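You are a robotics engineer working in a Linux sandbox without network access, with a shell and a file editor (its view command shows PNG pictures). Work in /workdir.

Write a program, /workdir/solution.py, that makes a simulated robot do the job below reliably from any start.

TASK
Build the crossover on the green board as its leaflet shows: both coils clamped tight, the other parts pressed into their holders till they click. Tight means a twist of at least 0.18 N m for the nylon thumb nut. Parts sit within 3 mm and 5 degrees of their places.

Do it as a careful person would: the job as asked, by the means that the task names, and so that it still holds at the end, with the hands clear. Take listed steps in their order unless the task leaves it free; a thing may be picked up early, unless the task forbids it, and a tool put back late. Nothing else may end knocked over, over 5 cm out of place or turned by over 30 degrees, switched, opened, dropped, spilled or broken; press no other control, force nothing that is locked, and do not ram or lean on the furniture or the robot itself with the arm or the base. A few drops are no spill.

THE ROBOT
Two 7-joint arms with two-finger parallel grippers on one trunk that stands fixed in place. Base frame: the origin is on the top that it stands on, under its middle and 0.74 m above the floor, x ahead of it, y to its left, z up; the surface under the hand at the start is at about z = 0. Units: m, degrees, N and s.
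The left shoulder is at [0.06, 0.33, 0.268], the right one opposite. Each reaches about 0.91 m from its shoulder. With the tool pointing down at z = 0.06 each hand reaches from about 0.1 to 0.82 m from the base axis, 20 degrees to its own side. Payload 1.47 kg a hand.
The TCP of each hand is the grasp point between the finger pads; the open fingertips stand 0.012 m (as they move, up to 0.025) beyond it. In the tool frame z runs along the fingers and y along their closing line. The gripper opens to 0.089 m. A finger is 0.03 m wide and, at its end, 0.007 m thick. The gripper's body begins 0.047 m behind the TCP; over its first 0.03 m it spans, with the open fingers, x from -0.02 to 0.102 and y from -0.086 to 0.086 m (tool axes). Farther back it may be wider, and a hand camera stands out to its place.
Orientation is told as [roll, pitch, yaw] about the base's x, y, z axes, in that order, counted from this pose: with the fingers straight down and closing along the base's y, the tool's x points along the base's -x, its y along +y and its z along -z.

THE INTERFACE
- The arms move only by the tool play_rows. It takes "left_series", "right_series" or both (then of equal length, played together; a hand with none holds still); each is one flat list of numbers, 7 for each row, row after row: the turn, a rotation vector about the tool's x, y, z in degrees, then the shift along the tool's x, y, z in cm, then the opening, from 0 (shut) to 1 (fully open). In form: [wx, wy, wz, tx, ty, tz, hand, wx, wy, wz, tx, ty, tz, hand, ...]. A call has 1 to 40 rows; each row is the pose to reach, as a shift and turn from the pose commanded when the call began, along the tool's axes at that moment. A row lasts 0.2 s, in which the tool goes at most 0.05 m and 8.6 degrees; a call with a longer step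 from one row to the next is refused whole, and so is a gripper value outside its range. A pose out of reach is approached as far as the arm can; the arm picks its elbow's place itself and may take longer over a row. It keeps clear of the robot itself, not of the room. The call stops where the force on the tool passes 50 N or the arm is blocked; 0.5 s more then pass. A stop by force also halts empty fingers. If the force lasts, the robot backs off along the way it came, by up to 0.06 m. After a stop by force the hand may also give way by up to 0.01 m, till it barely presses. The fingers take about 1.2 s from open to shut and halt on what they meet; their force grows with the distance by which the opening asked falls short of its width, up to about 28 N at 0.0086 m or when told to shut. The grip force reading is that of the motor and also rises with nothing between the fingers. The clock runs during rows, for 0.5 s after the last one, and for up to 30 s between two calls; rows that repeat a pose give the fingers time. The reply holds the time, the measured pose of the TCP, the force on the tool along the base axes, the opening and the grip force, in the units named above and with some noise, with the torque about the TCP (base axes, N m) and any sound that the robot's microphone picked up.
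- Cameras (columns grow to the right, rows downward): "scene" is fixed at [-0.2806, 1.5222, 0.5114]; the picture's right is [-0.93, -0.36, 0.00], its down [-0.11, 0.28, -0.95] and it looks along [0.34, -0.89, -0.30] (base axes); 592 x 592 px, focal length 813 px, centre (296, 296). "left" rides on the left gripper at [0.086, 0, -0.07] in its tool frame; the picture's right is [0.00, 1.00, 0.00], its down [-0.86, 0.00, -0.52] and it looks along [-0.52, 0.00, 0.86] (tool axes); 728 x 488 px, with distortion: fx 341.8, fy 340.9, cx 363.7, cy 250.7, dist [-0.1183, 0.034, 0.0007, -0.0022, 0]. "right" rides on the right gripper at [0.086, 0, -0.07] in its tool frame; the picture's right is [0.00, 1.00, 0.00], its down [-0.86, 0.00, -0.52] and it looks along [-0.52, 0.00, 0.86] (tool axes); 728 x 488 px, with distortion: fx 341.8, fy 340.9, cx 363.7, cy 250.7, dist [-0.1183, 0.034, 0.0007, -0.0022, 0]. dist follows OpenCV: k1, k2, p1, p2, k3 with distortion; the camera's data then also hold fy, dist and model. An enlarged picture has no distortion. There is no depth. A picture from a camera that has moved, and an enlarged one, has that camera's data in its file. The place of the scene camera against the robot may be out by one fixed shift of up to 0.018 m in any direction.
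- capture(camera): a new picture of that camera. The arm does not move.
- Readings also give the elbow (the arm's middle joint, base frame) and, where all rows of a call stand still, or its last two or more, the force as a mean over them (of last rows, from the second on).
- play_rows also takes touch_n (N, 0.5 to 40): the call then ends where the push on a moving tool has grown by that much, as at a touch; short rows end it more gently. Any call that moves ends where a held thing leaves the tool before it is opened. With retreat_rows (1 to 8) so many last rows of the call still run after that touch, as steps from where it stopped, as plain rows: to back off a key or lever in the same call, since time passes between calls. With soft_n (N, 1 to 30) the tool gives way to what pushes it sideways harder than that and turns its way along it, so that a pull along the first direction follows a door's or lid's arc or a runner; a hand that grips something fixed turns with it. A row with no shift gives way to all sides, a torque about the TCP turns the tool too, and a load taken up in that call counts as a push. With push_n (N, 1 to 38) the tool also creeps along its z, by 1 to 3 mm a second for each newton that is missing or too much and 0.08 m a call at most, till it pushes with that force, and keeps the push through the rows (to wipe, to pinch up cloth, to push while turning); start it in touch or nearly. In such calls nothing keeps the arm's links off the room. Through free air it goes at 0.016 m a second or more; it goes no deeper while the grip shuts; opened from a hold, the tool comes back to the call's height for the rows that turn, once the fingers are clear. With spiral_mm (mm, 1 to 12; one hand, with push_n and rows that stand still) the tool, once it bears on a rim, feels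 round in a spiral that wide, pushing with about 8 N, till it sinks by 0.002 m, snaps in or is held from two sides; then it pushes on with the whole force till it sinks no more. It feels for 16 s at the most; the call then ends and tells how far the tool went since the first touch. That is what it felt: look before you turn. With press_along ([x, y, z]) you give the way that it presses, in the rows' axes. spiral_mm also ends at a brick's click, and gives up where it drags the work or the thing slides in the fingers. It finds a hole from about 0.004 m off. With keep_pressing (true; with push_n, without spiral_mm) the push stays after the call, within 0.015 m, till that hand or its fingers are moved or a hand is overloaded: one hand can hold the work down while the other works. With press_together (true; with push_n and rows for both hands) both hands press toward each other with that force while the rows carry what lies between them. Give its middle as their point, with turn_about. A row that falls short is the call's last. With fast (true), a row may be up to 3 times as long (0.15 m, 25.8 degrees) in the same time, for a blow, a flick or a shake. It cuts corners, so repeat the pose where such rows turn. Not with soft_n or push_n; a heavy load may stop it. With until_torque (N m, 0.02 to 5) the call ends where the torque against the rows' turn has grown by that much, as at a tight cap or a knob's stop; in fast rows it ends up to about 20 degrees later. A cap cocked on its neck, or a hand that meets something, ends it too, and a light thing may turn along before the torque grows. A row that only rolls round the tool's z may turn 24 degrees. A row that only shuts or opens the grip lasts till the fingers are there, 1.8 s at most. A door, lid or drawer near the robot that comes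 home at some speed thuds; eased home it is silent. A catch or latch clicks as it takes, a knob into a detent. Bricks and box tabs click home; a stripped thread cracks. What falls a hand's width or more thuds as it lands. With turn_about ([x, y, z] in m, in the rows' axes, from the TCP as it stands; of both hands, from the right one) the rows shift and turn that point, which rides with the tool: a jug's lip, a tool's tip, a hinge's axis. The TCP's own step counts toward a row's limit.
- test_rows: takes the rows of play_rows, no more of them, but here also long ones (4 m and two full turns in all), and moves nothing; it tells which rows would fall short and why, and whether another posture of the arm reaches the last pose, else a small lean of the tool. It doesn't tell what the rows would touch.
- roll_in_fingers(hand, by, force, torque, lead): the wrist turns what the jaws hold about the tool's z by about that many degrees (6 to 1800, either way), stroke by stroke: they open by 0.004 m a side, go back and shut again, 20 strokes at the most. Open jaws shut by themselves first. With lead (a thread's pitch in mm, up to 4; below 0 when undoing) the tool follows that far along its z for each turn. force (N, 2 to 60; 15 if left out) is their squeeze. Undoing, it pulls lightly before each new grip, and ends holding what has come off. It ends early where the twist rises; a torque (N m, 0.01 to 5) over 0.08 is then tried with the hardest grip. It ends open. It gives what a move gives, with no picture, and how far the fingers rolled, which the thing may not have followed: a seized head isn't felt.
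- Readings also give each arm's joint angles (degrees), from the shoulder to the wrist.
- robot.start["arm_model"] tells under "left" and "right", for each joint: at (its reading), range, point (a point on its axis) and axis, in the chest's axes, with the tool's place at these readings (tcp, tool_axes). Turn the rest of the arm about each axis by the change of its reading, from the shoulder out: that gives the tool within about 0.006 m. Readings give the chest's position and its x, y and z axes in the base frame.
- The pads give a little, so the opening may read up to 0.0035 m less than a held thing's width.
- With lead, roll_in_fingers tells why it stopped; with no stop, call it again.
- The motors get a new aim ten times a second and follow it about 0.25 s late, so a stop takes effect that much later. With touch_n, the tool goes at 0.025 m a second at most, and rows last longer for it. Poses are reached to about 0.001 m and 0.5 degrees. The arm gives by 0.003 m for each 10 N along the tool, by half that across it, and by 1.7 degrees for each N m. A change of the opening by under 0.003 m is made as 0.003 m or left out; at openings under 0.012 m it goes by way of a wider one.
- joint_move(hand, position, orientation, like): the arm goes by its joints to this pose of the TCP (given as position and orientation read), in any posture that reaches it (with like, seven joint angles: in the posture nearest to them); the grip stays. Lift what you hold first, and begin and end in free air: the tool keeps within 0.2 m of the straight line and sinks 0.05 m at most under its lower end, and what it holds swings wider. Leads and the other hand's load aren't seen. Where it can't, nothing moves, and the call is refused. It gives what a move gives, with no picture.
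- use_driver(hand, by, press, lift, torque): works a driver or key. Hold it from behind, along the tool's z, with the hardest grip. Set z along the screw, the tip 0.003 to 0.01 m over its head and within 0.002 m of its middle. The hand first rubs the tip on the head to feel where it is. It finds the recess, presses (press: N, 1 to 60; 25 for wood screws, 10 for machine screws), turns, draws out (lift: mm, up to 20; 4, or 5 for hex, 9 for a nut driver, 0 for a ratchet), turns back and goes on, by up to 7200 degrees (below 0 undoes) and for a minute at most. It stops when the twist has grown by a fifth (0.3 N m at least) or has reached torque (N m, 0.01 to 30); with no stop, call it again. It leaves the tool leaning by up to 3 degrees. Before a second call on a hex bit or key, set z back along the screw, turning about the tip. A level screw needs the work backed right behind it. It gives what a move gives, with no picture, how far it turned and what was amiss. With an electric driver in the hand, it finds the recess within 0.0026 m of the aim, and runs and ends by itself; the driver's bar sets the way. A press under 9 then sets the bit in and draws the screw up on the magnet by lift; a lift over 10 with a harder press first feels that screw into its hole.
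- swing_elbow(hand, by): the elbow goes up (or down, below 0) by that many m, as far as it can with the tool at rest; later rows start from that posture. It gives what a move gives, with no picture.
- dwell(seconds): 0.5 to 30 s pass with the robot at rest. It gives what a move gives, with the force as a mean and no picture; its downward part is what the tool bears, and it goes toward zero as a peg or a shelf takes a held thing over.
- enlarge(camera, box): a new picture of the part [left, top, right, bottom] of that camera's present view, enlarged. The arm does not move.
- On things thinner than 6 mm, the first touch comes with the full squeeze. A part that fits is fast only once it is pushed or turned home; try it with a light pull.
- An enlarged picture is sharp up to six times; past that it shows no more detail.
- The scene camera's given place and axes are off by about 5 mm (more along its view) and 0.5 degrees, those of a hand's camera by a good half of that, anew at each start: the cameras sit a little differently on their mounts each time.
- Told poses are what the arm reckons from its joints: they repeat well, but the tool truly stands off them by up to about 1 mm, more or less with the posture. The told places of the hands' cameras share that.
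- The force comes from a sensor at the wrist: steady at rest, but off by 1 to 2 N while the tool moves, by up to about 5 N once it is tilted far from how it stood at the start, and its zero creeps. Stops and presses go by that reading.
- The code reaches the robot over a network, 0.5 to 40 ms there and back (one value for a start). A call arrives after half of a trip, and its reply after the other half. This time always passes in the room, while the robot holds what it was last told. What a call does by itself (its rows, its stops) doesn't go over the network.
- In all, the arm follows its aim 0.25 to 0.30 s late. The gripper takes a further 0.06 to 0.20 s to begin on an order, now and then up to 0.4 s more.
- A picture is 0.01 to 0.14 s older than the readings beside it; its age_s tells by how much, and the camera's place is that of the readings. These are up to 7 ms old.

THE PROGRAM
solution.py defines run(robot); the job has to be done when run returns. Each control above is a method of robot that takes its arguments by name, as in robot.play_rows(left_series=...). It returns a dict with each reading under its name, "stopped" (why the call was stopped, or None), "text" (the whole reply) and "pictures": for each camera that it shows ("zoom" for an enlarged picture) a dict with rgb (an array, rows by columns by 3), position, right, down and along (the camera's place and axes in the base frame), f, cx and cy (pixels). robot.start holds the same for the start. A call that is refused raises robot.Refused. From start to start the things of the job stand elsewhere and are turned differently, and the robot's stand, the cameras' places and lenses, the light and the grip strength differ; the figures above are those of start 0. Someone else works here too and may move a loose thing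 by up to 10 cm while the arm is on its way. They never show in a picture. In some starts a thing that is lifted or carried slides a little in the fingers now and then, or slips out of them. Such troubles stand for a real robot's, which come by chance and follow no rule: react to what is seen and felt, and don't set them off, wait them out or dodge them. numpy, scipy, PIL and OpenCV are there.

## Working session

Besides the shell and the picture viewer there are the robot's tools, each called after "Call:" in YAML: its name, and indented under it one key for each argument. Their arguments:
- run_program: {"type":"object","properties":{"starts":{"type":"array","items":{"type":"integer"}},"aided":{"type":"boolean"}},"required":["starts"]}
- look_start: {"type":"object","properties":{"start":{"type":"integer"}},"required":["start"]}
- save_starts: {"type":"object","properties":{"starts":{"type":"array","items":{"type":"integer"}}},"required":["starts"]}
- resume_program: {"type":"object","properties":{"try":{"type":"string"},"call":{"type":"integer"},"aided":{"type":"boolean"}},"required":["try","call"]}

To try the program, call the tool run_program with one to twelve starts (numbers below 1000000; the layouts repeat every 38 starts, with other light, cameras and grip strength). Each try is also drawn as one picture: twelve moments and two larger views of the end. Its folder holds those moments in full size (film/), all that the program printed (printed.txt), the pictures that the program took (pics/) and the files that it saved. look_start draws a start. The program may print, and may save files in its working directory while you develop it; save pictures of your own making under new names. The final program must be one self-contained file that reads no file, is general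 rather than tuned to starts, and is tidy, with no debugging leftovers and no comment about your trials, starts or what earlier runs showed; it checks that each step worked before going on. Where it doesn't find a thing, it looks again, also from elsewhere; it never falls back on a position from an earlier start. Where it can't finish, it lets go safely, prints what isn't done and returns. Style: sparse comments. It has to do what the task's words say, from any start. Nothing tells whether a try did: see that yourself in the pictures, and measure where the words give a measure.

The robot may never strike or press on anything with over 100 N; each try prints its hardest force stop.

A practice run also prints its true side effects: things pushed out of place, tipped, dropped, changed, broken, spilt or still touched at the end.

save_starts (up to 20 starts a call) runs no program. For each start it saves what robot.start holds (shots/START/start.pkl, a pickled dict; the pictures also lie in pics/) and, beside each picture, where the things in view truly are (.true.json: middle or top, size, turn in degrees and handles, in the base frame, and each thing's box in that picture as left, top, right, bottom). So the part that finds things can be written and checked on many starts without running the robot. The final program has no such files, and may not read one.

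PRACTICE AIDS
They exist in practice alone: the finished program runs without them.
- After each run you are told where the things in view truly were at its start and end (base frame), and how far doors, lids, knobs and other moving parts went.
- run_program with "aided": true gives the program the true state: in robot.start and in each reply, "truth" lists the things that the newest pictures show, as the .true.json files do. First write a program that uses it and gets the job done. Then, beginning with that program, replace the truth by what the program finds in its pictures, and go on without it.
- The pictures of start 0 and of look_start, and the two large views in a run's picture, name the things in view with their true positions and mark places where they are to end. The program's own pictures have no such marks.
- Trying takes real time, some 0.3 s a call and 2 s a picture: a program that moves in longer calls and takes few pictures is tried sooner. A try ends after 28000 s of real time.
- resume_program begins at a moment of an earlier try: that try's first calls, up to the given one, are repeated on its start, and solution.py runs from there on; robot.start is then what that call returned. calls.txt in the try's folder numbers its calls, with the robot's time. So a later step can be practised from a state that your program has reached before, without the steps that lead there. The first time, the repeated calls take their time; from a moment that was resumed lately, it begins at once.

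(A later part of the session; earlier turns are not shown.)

Call:
run_program:
  starts: [129,130,134,137,143]
  aided: true

```text
start 129: the program ran to its end; ended at 547 s after 244 calls; force stops 0; side effects: none; picture: runs/034_start129/film.png
truly, at the start (base frame, m): large coil middle [0.333, 0.378, 0.014], turned -90.0 degrees; small coil middle [0.446, -0.215, 0.01], turned -84.0 degrees; nylon thumb nut middle [0.442, -0.125, 0.008], turned 92.0 degrees; nylon thumb nut middle [0.209, 0.161, 0.008], turned -58.0 degrees; ceramic resistor middle [0.399, 0.267, 0.007], turned -144.0 degrees; ceramic resistor middle [0.359, -0.274, 0.006], turned 124.0 degrees; terminal plug middle [0.416, -0.329, 0.007], turned 11.0 degrees; terminal plug middle [0.263, 0.3, 0.007], turned -148.0 degrees; film capacitor middle [0.105, -0.003, 0.011], turned -71.0 degrees; film capacitor middle [0.158, -0.064, 0.008], turned 6.0 degrees; round capacitor middle [0.498, -0.283, 0.015], turned -161.0 degrees; round capacitor middle [0.43, 0.348, 0.011], turned -48.0 degrees; crossover leaflet middle [0.599, -0.013, 0.133], turned -86.0 degrees; crossover board middle [0.3, -0.03, 0.035], turned -90.0 degrees; felt pad middle [0.385, -0.44, 0.01], turned 90.0 degrees; window brace middle [0.291, -0.485, 0.047], turned -90.0 degrees
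truly, at the end (base frame, m): large coil middle [0.334, 0.05, 0.035], turned -123.0 degrees; small coil middle [0.342, -0.118, 0.031], turned -126.0 degrees; nylon thumb nut middle [0.41, -0.504, 0.013], turned -104.0 degrees; nylon thumb nut middle [0.335, 0.05, 0.057], turned -52.0 degrees; ceramic resistor middle [0.399, 0.267, 0.007], turned -144.0 degrees; ceramic resistor middle [0.359, -0.274, 0.006], turned 124.0 degrees; terminal plug middle [0.416, -0.329, 0.007], turned 11.0 degrees; terminal plug middle [0.263, 0.3, 0.007], turned -148.0 degrees; film capacitor middle [0.105, -0.003, 0.011], turned -71.0 degrees; film capacitor middle [0.158, -0.064, 0.008], turned 6.0 degrees; round capacitor middle [0.498, -0.283, 0.015], turned -161.0 degrees; round capacitor middle [0.43, 0.348, 0.011], turned -48.0 degrees; window brace middle [0.239, -0.485, 0.047], turned -90.0 degrees; window brace middle [0.291, -0.485, 0.047], turned -90.0 degrees; brace rack middle [0.265, -0.485, 0.014], turned -90.0 degrees; felt pad middle [0.379, -0.537, 0.01], turned 88.0 degrees
L1: the large coil slipped out of the left hand
L2: the small coil slipped out of the left hand
L1: the thumb nut slipped out of the left hand
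L2: the thumb nut is no longer where it was
L2: no way to take hold of the thumb nut
L2: no way to take hold of the thumb nut
L2: no way to take hold of the thumb nut
L2: no way to take hold of the thumb nut
L2: no way to take hold of the thumb nut
L2: no way to take hold of the thumb nut
L2: no way to take hold of the thumb nut
L2: no way to take hold of the thumb nut
L2: no way to take hold of the thumb nut
L2: no way to take hold of the thumb nut
L2: no way to take hold of the thumb nut
L2: no way to take hold of the thumb nut
L2: no way to take hold of the thumb nut
L2: no way to take hold of the thumb nut
L2: no way to take hold of the thumb nut
L2: no way to take hold of the thumb nut
L2: no way to take hold of the thumb nut
L2: no way to take hold of the thumb nut
L2: no way to take hold of the thumb nut
L2: no way to take hold of the thumb nut
L2: no way to take hold of the thumb nut
L2: no way to take hold of the thumb nut
L2: no way to take hold of the thumb nut
Stopped: the thumb nut could not be brought to L2. Not done: thumb nut at L2, white resistor at R1, green resistor at R2, plug at IN, plug at OUT, red capacitor at C3, yellow capacitor at C4, blue capacitor at C1, black capacitor at C2

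start 130: the program ran to its end; ended at 968 s after 395 calls; force stops 0; side effects: none; picture: runs/034_start130/film.png
truly, at the start (base frame, m): large coil middle [0.551, 0.377, 0.014], turned -61.0 degrees; small coil middle [0.413, -0.236, 0.01], turned 116.0 degrees; nylon thumb nut middle [0.115, -0.037, 0.008], turned -76.0 degrees; nylon thumb nut middle [0.341, 0.22, 0.008], turned 130.0 degrees; ceramic resistor middle [0.205, 0.346, 0.007], turned 133.0 degrees; ceramic resistor middle [0.1, -0.108, 0.006], turned -145.0 degrees; terminal plug middle [0.418, 0.009, 0.007], turned -58.0 degrees; terminal plug middle [0.174, 0.018, 0.007], turned -6.0 degrees; film capacitor middle [0.223, -0.221, 0.011], turned 106.0 degrees; film capacitor middle [0.093, 0.156, 0.008], turned 62.0 degrees; round capacitor middle [0.53, -0.199, 0.015], turned 110.0 degrees; round capacitor middle [0.242, 0.184, 0.011], turned 54.0 degrees; crossover leaflet middle [0.585, 0.084, 0.133], turned -84.0 degrees; crossover board middle [0.3, 0.02, 0.035], turned -90.0 degrees
truly, at the end (base frame, m): large coil middle [0.335, 0.1, 0.035], turned -133.0 degrees; small coil middle [0.342, -0.068, 0.031], turned 155.0 degrees; nylon thumb nut middle [0.33, -0.22, 0.008], turned -108.0 degrees; nylon thumb nut middle [0.335, 0.1, 0.057], turned -47.0 degrees; ceramic resistor middle [0.205, 0.346, 0.007], turned 133.0 degrees; ceramic resistor middle [0.1, -0.108, 0.006], turned -145.0 degrees; terminal plug middle [0.418, 0.009, 0.007], turned -58.0 degrees; terminal plug middle [0.174, 0.018, 0.007], turned -6.0 degrees; film capacitor middle [0.223, -0.221, 0.011], turned 106.0 degrees; film capacitor middle [0.093, 0.156, 0.008], turned 62.0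 degrees; round capacitor middle [0.53, -0.199, 0.015], turned 110.0 degrees; round capacitor middle [0.242, 0.184, 0.011], turned 54.0 degrees; window brace middle [0.239, -0.435, 0.047], turned -90.0 degrees; window brace middle [0.291, -0.435, 0.047], turned -90.0 degrees; small speaker cabinet middle [0.28, -0.71, 0.05], turned -90.0 degrees; brace rack middle [0.265, -0.435, 0.014], turned -90.0 degrees
L1: the large coil slipped out of the left hand
L2: the small coil slipped out of the left hand
L1: the thumb nut slipped out of the right hand
L1: the thumb nut has slid in the fingers
L1: the thumb nut has slid in the fingers
L1: the thumb nut has slid in the fingers
L1: the thumb nut has slid in the fingers
L1: the thumb nut slipped out of the right hand
L1: the nut does not find its stud
L1: the nut does not find its stud
L1: the nut does not find its stud
L1: the nut does not find its stud
Stopped: the thumb nut could not be brought to L1. Not done: thumb nut at L1, thumb nut at L2, white resistor at R1, green resistor at R2, plug at IN, plug at OUT, red capacitor at C3, yellow capacitor at C4, blue capacitor at C1, black capacitor at C2

start 134: the program ran to its end; ended at 227 s after 133 calls; force stops 0; side effects: none; picture: runs/034_start134/film.png
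truly, at the start (base frame, m): large coil middle [0.421, 0.264, 0.014], turned -47.0 degrees; small coil middle [0.439, 0.049, 0.01], turned -164.0 degrees; nylon thumb nut middle [0.396, -0.22, 0.008], turned -2.0 degrees; nylon thumb nut middle [0.43, 0.112, 0.008], turned 153.0 degrees; ceramic resistor middle [0.341, 0.374, 0.007], turned 78.0 degrees; ceramic resistor middle [0.103, -0.074, 0.006], turned -20.0 degrees; terminal plug middle [0.028, -0.205, 0.007], turned -170.0 degrees; terminal plug middle [0.337, 0.476, 0.007], turned 90.0 degrees; film capacitor middle [0.336, -0.1, 0.011], turned 155.0 degrees; film capacitor middle [0.174, 0.335, 0.008], turned -24.0 degrees; round capacitor middle [0.417, -0.026, 0.015], turned -72.0 degrees; round capacitor middle [0.337, 0.294, 0.011], turned 101.0 degrees; crossover leaflet middle [0.598, 0.059, 0.133], turned -85.0 degrees; crossover board middle [0.3, 0.07, 0.035], turned -90.0 degrees
truly, at the end (base frame, m): large coil middle [0.334, 0.15, 0.035], turned -78.0 degrees; small coil middle [0.423, 0.047, 0.016], turned -161.0 degrees; nylon thumb nut middle [0.396, -0.22, 0.008], turned -2.0 degrees; nylon thumb nut middle [0.43, 0.112, 0.008], turned 153.0 degrees; ceramic resistor middle [0.341, 0.374, 0.007], turned 78.0 degrees; ceramic resistor middle [0.103, -0.074, 0.006], turned -20.0 degrees; terminal plug middle [0.028, -0.205, 0.007], turned -170.0 degrees; terminal plug middle [0.337, 0.476, 0.007], turned 90.0 degrees; film capacitor middle [0.336, -0.1, 0.011], turned 155.0 degrees; film capacitor middle [0.174, 0.335, 0.008], turned -24.0 degrees; round capacitor middle [0.417, -0.026, 0.015], turned -72.0 degrees; round capacitor middle [0.337, 0.294, 0.011], turned 101.0 degrees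; small speaker cabinet middle [0.28, -0.66, 0.05], turned -90.0 degrees; window brace middle [0.239, -0.385, 0.047], turned -90.0 degrees; window brace middle [0.291, -0.385, 0.047], turned -90.0 degrees; brace rack middle [0.265, -0.385, 0.014], turned -90.0 degrees
L1: the large coil slipped out of the left hand
L2: the small coil slipped out of the left hand
Stopped: the small coil is not to be seen. Not done: small coil at L2, thumb nut at L1, thumb nut at L2, white resistor at R1, green resistor at R2, plug at IN, plug at OUT, red capacitor at C3, yellow capacitor at C4, blue capacitor at C1, black capacitor at C2

start 137: the program ran to its end; ended at 1013 s after 251 calls; force stops 0; side effects: none; picture: runs/034_start137/film.png
truly, at the start (base frame, m): large coil middle [0.223, 0.055, 0.014], turned -179.0 degrees; small coil middle [0.429, -0.42, 0.01], turned -131.0 degrees; nylon thumb nut middle [0.128, -0.422, 0.008], turned 67.0 degrees; nylon thumb nut middle [0.235, 0.251, 0.008], turned 47.0 degrees; ceramic resistor middle [0.384, 0.116, 0.007], turned -164.0 degrees; ceramic resistor middle [0.43, -0.278, 0.006], turned 128.0 degrees; terminal plug middle [0.341, -0.345, 0.007], turned -89.0 degrees; terminal plug middle [0.288, 0.106, 0.007], turned -110.0 degrees; film capacitor middle [0.254, -0.337, 0.011], turned -82.0 degrees; film capacitor middle [0.24, 0.145, 0.008], turned -179.0 degrees; round capacitor middle [0.334, -0.466, 0.015], turned 156.0 degrees; round capacitor middle [0.496, 0.056, 0.011], turned 173.0 degrees; crossover leaflet middle [0.598, -0.207, 0.133], turned -93.0 degrees; crossover board middle [0.3, -0.13, 0.035], turned -90.0 degrees
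truly, at the end (base frame, m): large coil middle [0.335, -0.049, 0.035], turned 171.0 degrees; small coil middle [0.342, -0.218, 0.031], turned -61.0 degrees; nylon thumb nut middle [0.341, -0.218, 0.049], turned -68.0 degrees; nylon thumb nut middle [0.335, -0.05, 0.057], turned 27.0 degrees; ceramic resistor middle [0.384, 0.116, 0.007], turned -164.0 degrees; ceramic resistor middle [0.43, -0.278, 0.006], turned 128.0 degrees; terminal plug middle [0.341, -0.345, 0.007], turned -89.0 degrees; terminal plug middle [0.288, 0.106, 0.007], turned -110.0 degrees; film capacitor middle [0.254, -0.337, 0.011], turned -82.0 degrees; film capacitor middle [0.24, 0.145, 0.008], turned -179.0 degrees; round capacitor middle [0.334, -0.466, 0.015], turned 156.0 degrees; round capacitor middle [0.496, 0.056, 0.011], turned 173.0 degrees; window brace middle [0.239, -0.585, 0.047], turned -90.0 degrees; window brace middle [0.291, -0.585, 0.047], turned -90.0 degrees; brace rack middle [0.265, -0.585, 0.014], turned -90.0 degrees; driver cover middle [0.29, 0.625, 0.022], turned -90.0 degrees
L1: the large coil slipped out of the right hand
L2: the small coil slipped out of the right hand
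L1: the thumb nut slipped out of the left hand
L2: the thumb nut slipped out of the right hand
L2: the thumb nut has slid in the fingers
L2: the thumb nut has slid in the fingers
L2: the nut does not run down its thread
L2: the thumb nut slipped out of the right hand
Stopped: the thumb nut is not to be seen. Not done: thumb nut at L2, white resistor at R1, green resistor at R2, plug at IN, plug at OUT, red capacitor at C3, yellow capacitor at C4, blue capacitor at C1, black capacitor at C2

start 143: the program ran to its end; ended at 1529 s after 422 calls; force stops 0; side effects: none; picture: runs/034_start143/film.png
truly, at the start (base frame, m): large coil middle [0.147, -0.076, 0.014], turned 94.0 degrees; small coil middle [0.315, -0.22, 0.01], turned 14.0 degrees; nylon thumb nut middle [0.381, -0.191, 0.008], turned 41.0 degrees; nylon thumb nut middle [0.372, 0.187, 0.008], turned 153.0 degrees; ceramic resistor middle [0.173, 0.276, 0.007], turned -28.0 degrees; ceramic resistor middle [0.119, -0.2, 0.006], turned 144.0 degrees; terminal plug middle [0.18, -0.146, 0.007], turned 56.0 degrees; terminal plug middle [0.247, 0.318, 0.007], turned -94.0 degrees; film capacitor middle [0.312, -0.332, 0.011], turned -172.0 degrees; film capacitor middle [0.142, -0.002, 0.008], turned 172.0 degrees; round capacitor middle [0.222, -0.285, 0.015], turned 68.0 degrees; round capacitor middle [0.129, 0.094, 0.011], turned -30.0 degrees; felt pad middle [0.385, -0.44, 0.01], turned 90.0 degrees; crossover board middle [0.3, -0.03, 0.035], turned -90.0 degrees; window brace middle [0.291, -0.485, 0.047], turned -90.0 degrees; window brace middle [0.239, -0.485, 0.047], turned -90.0 degrees
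truly, at the end (base frame, m): large coil middle [0.335, 0.051, 0.035], turned 94.0 degrees; small coil middle [0.342, -0.118, 0.031], turned 34.0 degrees; nylon thumb nut middle [0.319, 0.222, 0.008], turned 89.0 degrees; nylon thumb nut middle [0.335, 0.05, 0.057], turned -24.0 degrees; ceramic resistor middle [0.173, 0.276, 0.007], turned -28.0 degrees; ceramic resistor middle [0.119, -0.2, 0.006], turned 144.0 degrees; terminal plug middle [0.18, -0.146, 0.007], turned 56.0 degrees; terminal plug middle [0.247, 0.318, 0.007], turned -94.0 degrees; film capacitor middle [0.312, -0.332, 0.011], turned -172.0 degrees; film capacitor middle [0.142, -0.002, 0.008], turned 172.0 degrees; round capacitor middle [0.222, -0.285, 0.015], turned 68.0 degrees; round capacitor middle [0.129, 0.094, 0.011], turned -30.0 degrees; window brace middle [0.239, -0.485, 0.047], turned -90.0 degrees; window brace middle [0.291, -0.485, 0.047], turned -90.0 degrees; brace rack middle [0.265, -0.485, 0.014], turned -90.0 degrees; felt pad middle [0.38, -0.535, 0.01], turned 90.0 degrees
L1: the large coil slipped out of the right hand
L2: the small coil slipped out of the right hand
L1: the thumb nut slipped out of the right hand
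L1: the thumb nut has slid in the fingers
L1: the nut does not run down its thread
L1: the thumb nut has slid in the fingers
L1: the thumb nut slipped out of the right hand
L1: the nut does not find its stud
L1: the thumb nut slipped out of the right hand
L1: the nut does not find its stud
L1: the nut does not find its stud
L1: the nut does not find its stud
L1: the nut does not find its stud
Stopped: the thumb nut could not be brought to L1. Not done: thumb nut at L1, thumb nut at L2, white resistor at R1, green resistor at R2, plug at IN, plug at OUT, red capacitor at C3, yellow capacitor at C4, blue capacitor at C1, black capacitor at C2
```

```bash
cd /workdir && ls && wc -l src/*
```

```text
build.py
dev
last.sh
lg.sh
mk.py
mont.py
pics
probe.sh
runs
seg.sh
shots
solution.py
src
start0
tab.py
tab2.py
vd.py
view
vl.py
xb.sh
  177 src/a_head.py
  141 src/b_arm.py
  549 src/c_vision.py
  249 src/d_motion.py
  259 src/e_plan.py
  182 src/f_watch.py
  211 src/g_build.py
 1768 total
```

```bash
cd /workdir && cat src/g_build.py
```

```text
# ---------------------------------------------------------------- doing the job

class Builder(Watcher):
    def holder(self):
        return next((arm for arm in self.arms if arm.load), None)

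    def fit(self, step):
        """Brings a part to its place, one move at a time from however things stand."""
        self.barred, misses = [], 0
        for _ in range(MOVES_PER_STEP):
            try:
                arm, seaters = self.holder(), self.seaters(step)
                if not arm:
                    self.pick(step, seaters)
                    misses = 0
                    continue
                way = self.seating(arm, arm.hold, step) if misses < 2 and held_from_above(step.kind, arm.hold) else None
                holds = [hold for hold in taker_holds(step.kind, arm.hold, self.lean) if misses < 2
                         and self.seating(self.other(arm), hold, step)]
                if way:
                    return self.seat(way, step)
                if holds:
                    self.hand_over(arm, holds, step)
                else:
                    self.lay_down(arm, seaters)
            except Trouble as trouble:
                print(f'{step.label}: {trouble}')
                misses += 1
        raise Stuck(f'the {step.kind.name} could not be brought to {step.label}')

    def choose(self, step, seaters):
        things = self.candidates(step.kind)
        picks = [(self.onward_picks(thing, [thing.pose], seaters)[0], thing) for thing in things]
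        picks = [pair for pair in picks if pair[0]]
        if picks:
            return min(picks, key=lambda pair: pair[0].way.cost)
        for thing in things:
            pick = self.relay_pick(thing, seaters)
            if pick:
                return pick, thing
        for thing in things:
            thing.lost, self.barred = True, []
        raise Trouble(f'no way to take hold of the {step.kind.name}')

    def pick(self, step, seaters):
        for attempt in range(8):
            (way, hold), thing = self.choose(step, seaters)
            arm, width = way.arm, grip_width(step.kind, hold)
            self.hover(way)
            self.grip(arm, width + PLAY)
            self.sight(arm, thing)
            goal = self.regrasp(thing, way.goal, hold)
            if goal is not None and self.can_descend(arm, goal, thing):
                break
            if goal is not None or attempt > 1:
                self.barred.append((arm, way.goal if goal is None else goal))
        else:
            raise Trouble(f'the {step.kind.name} is not where it can be taken')
        above = shift((way.hover - way.goal)[:3, 3]) @ goal
        self.move_freely(arm, above)
        self.move(arm, goal, step=0.005, touch_n=5)
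        if np.linalg.norm((arm.tool - goal)[:3, 3]) > 3 * MM:
            self.barred.append((arm, goal))
            self.grip(arm, arm.opening + 0.008)
            self.move_freely(arm, above)
            raise Trouble('the hand met something on its way down')
        tool = goal @ shift((inverse(goal) @ arm.tool)[:3, 3] * (1, 0, 1))
        self.grip(arm, 0)
        part = squared(step.kind, goal @ inverse(hold), tool[:3, 1], arm.width)
        if part is None:
            self.grip(arm, max(arm.width, width) + PLAY)
            self.move_freely(arm, above)
            raise Trouble(f'the fingers did not close on the {step.kind.name}')
        arm.load, arm.hold = thing, plain_hold(step.kind, inverse(part) @ tool)
        self.move_freely(arm, above)

    def lay_down(self, arm, seaters):
        thing = arm.load
        self.inspect(arm)
        way = seaters and self.laying(arm, thing, arm.hold, seaters) or self.laying(arm, thing, arm.hold, None)
        if not way:
            raise Stuck(f'there is no room to lay the {thing.kind.name} down')
        self.hover(way)
        self.move_freely(arm, shift(0.03 * Z) @ way.goal)
        self.move(arm, shift(-0.01 * Z) @ way.goal, step=0.003, touch_n=3)
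        self.release(arm, PLAY)
        thing.pose = settled(thing.kind, thing.pose, 0)
        self.move_freely(arm, way.hover)

    def release(self, arm, play):
        thing, arm.load = arm.load, None
        thing.pose = arm.tool @ inverse(arm.hold)
        self.grip(arm, arm.width + play)

    def hand_over(self, giver, holds, step):
        thing, taker = giver.load, self.other(giver)
        offer, (way, hold) = self.exchange(giver, holds)
        self.hover(offer)
        self.grip(taker, thing.kind.size[1] + PLAY)
        self.hover(way)
        part = self.inspect_offer(giver, taker)
        holds = [fresh for fresh in taker_holds(thing.kind, giver.hold, self.lean) if np.allclose(fresh[:3, :3], hold[:3, :3])]
        if not holds:
            raise Trouble(f'the {thing.kind.name} has slid in the fingers')
        goal = part @ holds[0]
        above = goal @ shift(-np.linalg.norm((way.hover - way.goal)[:3, 3]) * Z)
        self.move_freely(taker, above)
        self.move(taker, goal, step=0.005, touch_n=4)
        hold = holds[0] @ shift((inverse(goal) @ taker.tool)[:3, 3] * (1, 0, 1))
        if hold[2, 3] - holds[0][2, 3] < 3 * MM:
            self.grip(taker, 0)
        self.check_load(giver)
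        if abs(taker.width - thing.kind.size[1]) > 4 * MM:
            self.grip(taker, max(taker.width, thing.kind.size[1]) + PLAY)
            self.move_freely(taker, above)
            raise Trouble(f'the {taker.name} hand did not get hold of the {thing.kind.name}')
        self.release(giver, PLAY)
        taker.load, taker.hold = thing, hold
        self.move_freely(giver, giver.aim @ shift(-0.06 * Z))

    def seat(self, way, step):
        arm, thing, kind = way.arm, way.arm.load, step.kind
        self.hover(way)
        self.inspect(arm, over_board=True)
        if not held_from_above(kind, arm.hold):
            raise Trouble(f'the {kind.name} has slid in the fingers')
        goals = [seat_pose(self.board, step) @ spin @ arm.hold for spin in spins(kind)]
        goal = max(goals, key=lambda goal: goal[:3, 0] @ arm.tool[:3, 0])
        above = shift((way.hover - way.goal)[:3, 3]) @ goal
        entry = RIM_HEIGHT.get(kind.shape, STUD_OVER_COIL + kind.size[2] * (kind is not NUT))
        self.move_freely(arm, shift((entry + 0.012) * Z) @ goal)
        self.clicked = False
        self.move(arm, shift(-3 * MM * Z) @ goal, step=0.002, touch_n=4)
        settle = self.screw_down if kind is NUT else self.slip_on if kind.shape == 'disc' else self.press_in
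        try:
            settle(arm, goal, entry)
            if arm.load:
                self.release(arm, 0.008)
            thing.pose, thing.seated = seat_pose(self.board, step), True
        finally:
            self.move(arm, shift(-height_over(arm, above) * Z) @ arm.aim)

    def slip_on(self, arm, goal, entry):
        if height_over(arm, goal) > entry - MM:
            self.press(arm, 9, pause=2, spiral_mm=4)
        if height_over(arm, goal) > 1.5 * MM:
            self.move(arm, shift(-(height_over(arm, goal) + 3 * MM) * Z) @ arm.aim, step=0.003, touch_n=9)
        if height_over(arm, goal) > entry / 4:
            raise Trouble('the coil does not go over its stud')

    def screw_down(self, arm, goal, entry):
        self.press(arm, 9, pause=2, spiral_mm=3)
        if height_over(arm, goal) > entry - MM:
            raise Trouble('the nut does not find its stud')
        nut, arm.load, turned = arm.load, None, 0
        for _ in range(6):
            reply = self.roll(arm, nut, 1800, torque=NUT_TORQUE)
            turned += reply['fingers rolled']
            if 'torque asked' in reply['text']:
                if turned > NUT_LEAST_TURN:
                    return
                break
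        for _ in range(4):
            if 'still held' in self.roll(arm, nut, -1800)['text']:
                arm.load, arm.opening = nut, 0
                raise Trouble('the nut does not run down its thread')
        raise Stuck('the nut neither gets tight nor comes off')

    def roll(self, arm, nut, degrees, **limit):
        reply = self.call('roll_in_fingers', hand=arm.name, by=degrees, lead=float(np.sign(degrees)), **limit)
        arm.aim, arm.opening = arm.tool, arm.width
        if arm.width < NUT.size[0] - 5 * MM:
            self.grip(arm, NUT.size[0] + PLAY)
            self.lose(arm, nut)
        return reply

    def press_in(self, arm, goal, entry):
        for force in (12, 26, 35):
            if force > 12 and height_over(arm, goal) > entry - 3.5 * MM:
                self.press(arm, force, pause=2, spiral_mm=4)
            self.press(arm, force)
            if self.clicked:
                return
        arm.load.surety = 0
        raise Trouble(f'the {arm.load.kind.name} does not click home')

    def wind_up(self):
        try:
            if self.holder():
                self.lay_down(self.holder(), None)
            for arm in self.arms:
                self.park(arm)
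        except (Stuck, Trouble) as why:
            print(f'The hands are not put away: {why}')


def height_over(arm, goal):
    return arm.tool[2, 3] - goal[2, 3]


def run(robot):
    builder, left = Builder(robot), list(STEPS)
    try:
        builder.survey()
        while left:
            builder.fit(left[0])
            left.pop(0)
    except (Stuck, Trouble) as why:
        print(f'Stopped: {why}. Not done:', ', '.join(f'{step.kind.name} at {step.label}' for step in left))
    builder.wind_up()
```

```bash
cd /workdir && cat src/a_head.py src/b_arm.py
```

```text
"""Builds the loudspeaker crossover in the order of its leaflet.

Coils and nuts are put on with one hand. The other parts lie on their backs, so one hand
picks each up and holds it upright for the other, which presses it into its holder.
"""
from collections import namedtuple
from dataclasses import dataclass
from functools import cached_property
from itertools import product

import cv2
import numpy as np
from scipy.ndimage import distance_transform_edt, map_coordinates
from scipy.sparse.csgraph import dijkstra

X, Y, Z = np.eye(3)
MM = 0.001
OPEN = 0.089

# A part's axes: x along its length, y out of its labelled face, z up as it stands on the board.
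Kind = namedtuple('Kind', 'name shape size colour')
LARGE_COIL = Kind('large coil', 'disc', (0.058, 0.058, 0.028), 'coil')
SMALL_COIL = Kind('small coil', 'disc', (0.044, 0.044, 0.020), 'coil')
NUT = Kind('thumb nut', 'disc', (0.026, 0.026, 0.016), 'white')
WHITE_RESISTOR = Kind('white resistor', 'box', (0.060, 0.014, 0.019), 'white')
GREEN_RESISTOR = Kind('green resistor', 'box', (0.046, 0.012, 0.018), 'green')
PLUG = Kind('plug', 'box', (0.026, 0.014, 0.022), 'orange')
RED_FILM = Kind('red capacitor', 'box', (0.042, 0.022, 0.032), 'red')
YELLOW_FILM = Kind('yellow capacitor', 'box', (0.032, 0.016, 0.026), 'yellow')
BLUE_CAN = Kind('blue capacitor', 'can', (0.030, 0.030, 0.046), 'blue')
BLACK_CAN = Kind('black capacitor', 'can', (0.022, 0.022, 0.036), 'black')

# Places on the board, from the middle of its top; x runs toward the row of the coils.
Step = namedtuple('Step', 'kind label place')
STEPS = [
    Step(LARGE_COIL, 'L1', (0.035, 0.080, 0)),
    Step(SMALL_COIL, 'L2', (0.042, -0.088, 0)),
    Step(NUT, 'L1', (0.035, 0.080, LARGE_COIL.size[2])),
    Step(NUT, 'L2', (0.042, -0.088, SMALL_COIL.size[2])),
    Step(WHITE_RESISTOR, 'R1', (-0.008, -0.008, 0)),
    Step(GREEN_RESISTOR, 'R2', (-0.052, -0.008, 0)),
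    Step(PLUG, 'IN', (-0.064, 0.088, 0)),
    Step(PLUG, 'OUT', (-0.056, -0.088, 0)),
    Step(RED_FILM, 'C3', (-0.026, 0.078, 0)),
    Step(YELLOW_FILM, 'C4', (-0.012, -0.086, 0)),
    Step(BLUE_CAN, 'C1', (0.046, 0.012, 0)),
    Step(BLACK_CAN, 'C2', (0.046, -0.036, 0)),
]
BOARD_TOP = 0.021
BOARD_HALF = (0.079, 0.124)
STUD_OVER_COIL = 0.009
RIM_HEIGHT = {'box': 0.006, 'can': 0.008}
RIM_WIDTH = {'box': 0.0035, 'can': 0.00405}
NUT_TORQUE = 0.25
NUT_LEAST_TURN = 1700  # the thread takes six turns
LEAFLET_SIZE = (0.42, 0.297)
LEAFLET_LEAN = 26.5
SURVEY_FLOOR = 0.28
MOVES_PER_STEP = 24


class Trouble(Exception):
    """A step went wrong and may be tried again."""


class NoWay(Trouble):
    """An arm cannot get where it was sent."""


class Stuck(Exception):
    """The job cannot go on."""


@dataclass(eq=False)
class Thing:
    kind: Kind
    pose: np.ndarray
    seated: bool = False
    lost: bool = False
    surety: float = 0  # how strongly its marks have told which way round it is


# ---------------------------------------------------------------- geometry

def pose(rotation, position):
    matrix = np.eye(4)
    matrix[:3, :3], matrix[:3, 3] = rotation, position
    return matrix


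def shift(vector):
    return pose(np.eye(3), vector)


def turn(degrees):
    return pose(cv2.Rodrigues(np.radians(np.asarray(degrees, float)))[0], 0)


def frame(x, z, position):
    return pose(np.column_stack([x, np.cross(z, x), z]), position)


def heading(degrees):
    return turn(degrees * Z)[:3, 0]


def downward(position, yaw):
    return frame(-heading(yaw), -Z, position)


def unit(vectors):
    return vectors / np.maximum(np.linalg.norm(vectors, axis=-1, keepdims=True), 1e-12)


def onto(direction, other):
    return turn(unit(np.cross(direction, other)) * np.degrees(np.arccos(np.clip(direction @ other, -1, 1))))


def placed(matrix, points):
    return np.asarray(points) @ matrix[:3, :3].T + matrix[:3, 3]


def rotation_of(matrix):
    return np.degrees(cv2.Rodrigues(np.ascontiguousarray(matrix[:3, :3]))[0].ravel())


def from_angles(position, angles):
    roll, pitch, yaw = angles
    return shift(position) @ turn(yaw * Z) @ turn(pitch * Y) @ turn(roll * X) @ downward(0, 0)


def to_angles(tool):
    rest = tool @ downward(0, 0)
    yaw = np.degrees(np.arctan2(rest[1, 0], rest[0, 0]))
    rest = turn(-yaw * Z) @ rest
    roll, pitch = np.degrees(np.arctan2([-rest[1, 2], -rest[2, 0]], [rest[1, 1], rest[0, 0]]))
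    return [float(roll), float(pitch), float(yaw)]


inverse = np.linalg.inv
Solid = namedtuple('Solid', 'pose half round')


def block(matrix, size, rounded=False):
    half = np.array(size) / 2
    return Solid(matrix, half, half[0] * rounded)


def solid_of(kind, matrix):
    return block(matrix, kind.size, kind.shape != 'box')


def distances(points, solids):
    """Distance of each point from each solid, zero inside."""
    frames = inverse([solid.pose for solid in solids]).astype(np.float32)
    radius = np.float32([solid.round for solid in solids])
    core = np.float32([solid.half - (solid.round, solid.round, 0) for solid in solids])
    flat = np.float32(points).reshape(-1, 3)
    x, y, z = (np.maximum(np.abs(flat @ frames[:, i, :3].T + frames[:, i, 3]) - core[:, i], 0) ** 2 for i in range(3))
    return np.sqrt(np.maximum(np.sqrt(x + y) - radius, 0) ** 2 + z).reshape(*np.shape(points)[:-1], len(solids))


def ball_gaps(middles, radii, others, other_radii):
    """Least gap between two sets of balls, for each row of the first."""
    squares = (middles ** 2).sum(2)[..., None] + (others ** 2).sum(2)[:, None] - 2 * middles @ others.transpose(0, 2, 1)
    return ((np.sqrt(np.abs(squares)) - other_radii).min(2) - radii).min(1)


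def reach_along(kind, matrix, direction):
    """How far a part extends from its middle in a direction."""
    local = np.abs(direction @ matrix[:3, :3]) * kind.size / 2
    return local.sum() if kind.shape == 'box' else np.hypot(*local[:2]) + local[2]


def grip_width(kind, hold):
    return 2 * reach_along(kind, np.eye(4), hold[:3, 1])


# ---------------------------------------------------------------- the robot

FINGER_HALF = 0.015
CAMERA_MOUNT = pose(np.column_stack([Y, unit(np.array([-0.857, 0, -0.515])), unit(np.array([-0.515, 0, 0.857]))]),
                    (0.086, 0, -0.07))
TRUNK = [
    block(shift((0, 0, 0.025)), (0.102, 0.102, 0.05), True),
    block(shift((0, 0, 0.07)), (0.08, 0.08, 0.04), True),
    block(shift((-0.024, 0, 0.098)), (0.205, 0.068, 0.036)),
    block(shift((-0.01, 0, 0.1)) @ turn(-13 * Y) @ shift(0.4 * Z), (0.056, 0.056, 0.8), True),
]


def fingertip(width):
    """How far the fingertips stand beyond the TCP at this opening."""
    return np.sqrt(0.055 ** 2 - (width / 2 - 0.0085) ** 2) - 0.0295


def hand_balls(width):
    """Balls (x, y, z, radius) in the tool's frame that cover the hand."""
    tip, side = fingertip(width), width / 2
    half = [(x, side + 0.0035, tip - back, 0.0035)
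            for x in (-0.0115, -0.004, 0.004, 0.0115) for back in (0.0035, 0.011)]
    half += [(x, side + 0.007, tip - back, 0.008) for x in (-0.008, 0.008) for back in (0.024, 0.037)]
    half += [(0, side + 0.013, tip - 0.05, 0.015), (0, side + 0.021, -0.048, 0.019), (0, side + 0.021, -0.068, 0.021),
             (0, 0.025, -0.095, 0.04), (0, 0.012, -0.13, 0.044), (0.086, 0.011, -0.068, 0.022)]
    middle = [(0.075, 0, -0.1, 0.02), (0.055, 0, -0.13, 0.02), (0, 0, -0.17, 0.045), (0, 0, -0.22, 0.047),
              (0, 0, -0.26, 0.05)]
    return np.vstack([half, np.multiply(half, (1, -1, 1, 1)), middle])


class Arm:
    LINK_RADII = np.array([0.06, 0.06, 0.06, 0.058, 0.056, 0.056, 0.054, 0.056, 0.056, 0.052, 0.04, 0.046, 0.052])
    UPPER_ARM, WRIST = 5, 10
    SEEDS = np.radians([(0, 0, swivel, 120, *wrist, 0) for swivel in (0, 25, -25, 55, -55)
                        for wrist in ((0, 55), (160 * np.sign(-swivel or 1), -35))])

    def __init__(self, name, start):
        model, chest = start['arm_model'][name], np.array(start['chest position'])
        self.name = name
        self.axes = unit(np.array(model['axis']))
        self.points = np.array(model['point']) + chest
        self.at = np.radians(model['at'])
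        self.low, self.high = np.radians(model['range']).T
        u, _, v = np.linalg.svd(np.transpose(model['tool_axes']))
        self.tool_at = pose(u @ v, np.array(model['tcp']) + chest)
        self.cross = np.cross(np.eye(3), self.axes[:, None])
        self.base = self.points[0] * (1, 1, 0)
        self.side = np.sign(self.base[1])
        self.pedestal = [block(shift(self.base + 0.006 * Z), (0.128, 0.128, 0.012), True),
                         block(shift(self.base + 0.12 * Z), (0.135, 0.135, 0.24), True),
                         block(shift(self.base + (-0.065, 0, 0.03)), (0.06, 0.07, 0.06))]
        self.mount = CAMERA_MOUNT
        self.load = self.hold = None
        self.read(start)
        self.aim, self.opening = self.tool, min(self.width, OPEN)
        self.rest_pose = downward((0.24, 0.54 * self.side, 0.4), 170 * self.side)
        self.rest = self.postures(self.rest_pose[None])[0][0]

    def read(self, reply):
        self.tool = from_angles(reply[self.name + '_position'], reply[self.name + '_orientation'])
        self.joints = np.radians(reply[self.name + '_joint angles'])
        self.width = reply[self.name + '_grip_width']
        self.force = np.array(reply[self.name + '_contact_force'])

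    def forward(self, joints):
        angles = (joints - self.at)[..., None, None]
        turns = np.eye(3) + np.sin(angles) * self.cross + (1 - np.cos(angles)) * (self.cross @ self.cross)
        chain = np.tile(np.eye(4), (len(joints), 1, 1))
        axes, points = np.empty((2, len(joints), 7, 3))
        for i in range(7):
            axes[:, i] = chain[:, :3, :3] @ self.axes[i]
            points[:, i] = chain[:, :3, :3] @ self.points[i] + chain[:, :3, 3]
            chain[:, :3, :3] = chain[:, :3, :3] @ turns[:, i]
            chain[:, :3, 3] = points[:, i] - chain[:, :3, :3] @ self.points[i]
        return chain @ self.tool_at, axes, points

    @staticmethod
    def least_motion(columns, error):
        error = error * 0.1 / np.maximum(np.linalg.norm(error, axis=1, keepdims=True), 0.1)
        normal = columns.transpose(0, 2, 1) @ columns + 2e-4 * np.eye(6)
        return (columns @ np.linalg.solve(normal, error[..., None]))[..., 0]

    def follow(self, goals, joints, rounds=6):
        """Postures that rows lead to from these, and whether they reach the goals."""
        for _ in range(rounds):
            tools, axes, points = self.forward(joints)
            twist = np.cross(tools[:, :3, :3], goals[:, :3, :3], axis=1).sum(2)
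            error = np.hstack([goals[:, :3, 3] - tools[:, :3, 3], 0.1 * twist])
            columns = np.dstack([np.cross(axes, tools[:, None, :3, 3] - points), 0.2 * axes])
            joints = joints + self.least_motion(columns, error)
        return joints, (np.linalg.norm(error, axis=1) < MM) & self.in_range(joints)

    def in_range(self, joints):
        return ((joints > self.low + 0.04) & (joints < self.high - 0.04)).all(-1)

    @staticmethod
    def awkwardness(joints):
        """Grows with a swivelled elbow, a rolled forearm, a stretched arm and a wrist near its singularity."""
        return (0.6 * np.abs(joints[:, 2]) + 0.4 * np.abs(joints[:, 4]) + 2 * np.maximum(0.9 - joints[:, 3], 0)
                + 4 * np.maximum(0.35 - np.abs(np.sin(joints[:, 5])), 0))

    def postures(self, goals):
        """All postures found for the goals, and the goal that each belongs to."""
        lines, line_of = np.unique(goals[:, :3, 2:].round(5) + 0.0, axis=0, return_inverse=True)
        seeds = len(self.SEEDS)
        lines, joints = np.repeat(lines, seeds, 0), np.tile(self.SEEDS, (len(lines), 1))
        wrist = lines[..., 1] - 0.25 * lines[..., 0] - self.base
        joints[:, 0] = np.arctan2(wrist[:, 1], wrist[:, 0]) * self.axes[0, 2] - joints[:, 2]
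        for _ in range(20):
            tools, axes, points = self.forward(joints)
            pointing = tools[:, None, :3, 2]
            error = np.hstack([lines[..., 1] - tools[:, :3, 3], 0.2 * (lines[..., 0] - pointing[:, 0])])
            columns = np.dstack([np.cross(axes, tools[:, None, :3, 3] - points), 0.2 * np.cross(axes, pointing)])
            columns[:, 2] = 0
            joints = joints + self.least_motion(columns, error)
        index = np.repeat(np.arange(len(goals)), seeds)
        rows = line_of.ravel()[index] * seeds + np.tile(np.arange(seeds), len(goals))
        have, want, joints = tools[rows, :3, 0], goals[index, :3, 0], joints[rows]
        joints[:, 6] += np.arctan2((np.cross(have, want) * axes[rows, 6]).sum(1), (have * want).sum(1))
        joints = (joints + np.pi) % (2 * np.pi) - np.pi
        found = (np.linalg.norm(error[rows], axis=1) < 0.5 * MM) & self.in_range(joints)
        return joints[found], index[found]

    def balls(self, joints, width):
        """Middles and radii of balls that cover the links (first) and the hand."""
        tools, axes, points = self.forward(joints)
        shoulder, elbow, wrist = points[:, 1], points[:, 3], points[:, 5]
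        bend = wrist + axes[:, 4] * ((elbow - wrist) * axes[:, 4]).sum(1, keepdims=True) * 0.72
        upper, fore, outer = points[:, 2] - shoulder, wrist - bend, self.side * axes
        links = [shoulder, shoulder - 0.075 * outer[:, 1], shoulder + 0.27 * upper - 0.055 * outer[:, 1],
                 shoulder + 0.5 * upper - 0.01 * outer[:, 1], shoulder + 0.75 * upper, elbow, elbow + 0.07 * outer[:, 3],
                 (elbow + bend) / 2 + 0.05 * outer[:, 3], bend, bend + 0.33 * fore,
                 bend + 0.68 * fore + 0.055 * outer[:, 5], wrist + 0.055 * outer[:, 5], wrist]
        hand = hand_balls(width)
        if self.load:
            hand = np.vstack([hand, [*inverse(self.hold)[:3, 3], np.linalg.norm(self.load.kind.size) / 2]])
        middles = hand[:, :3] @ tools[:, :3, :3].transpose(0, 2, 1) + tools[:, None, :3, 3]
        return np.hstack([np.stack(links, 1), middles]), np.r_[self.LINK_RADII, hand[:, 3]]
```

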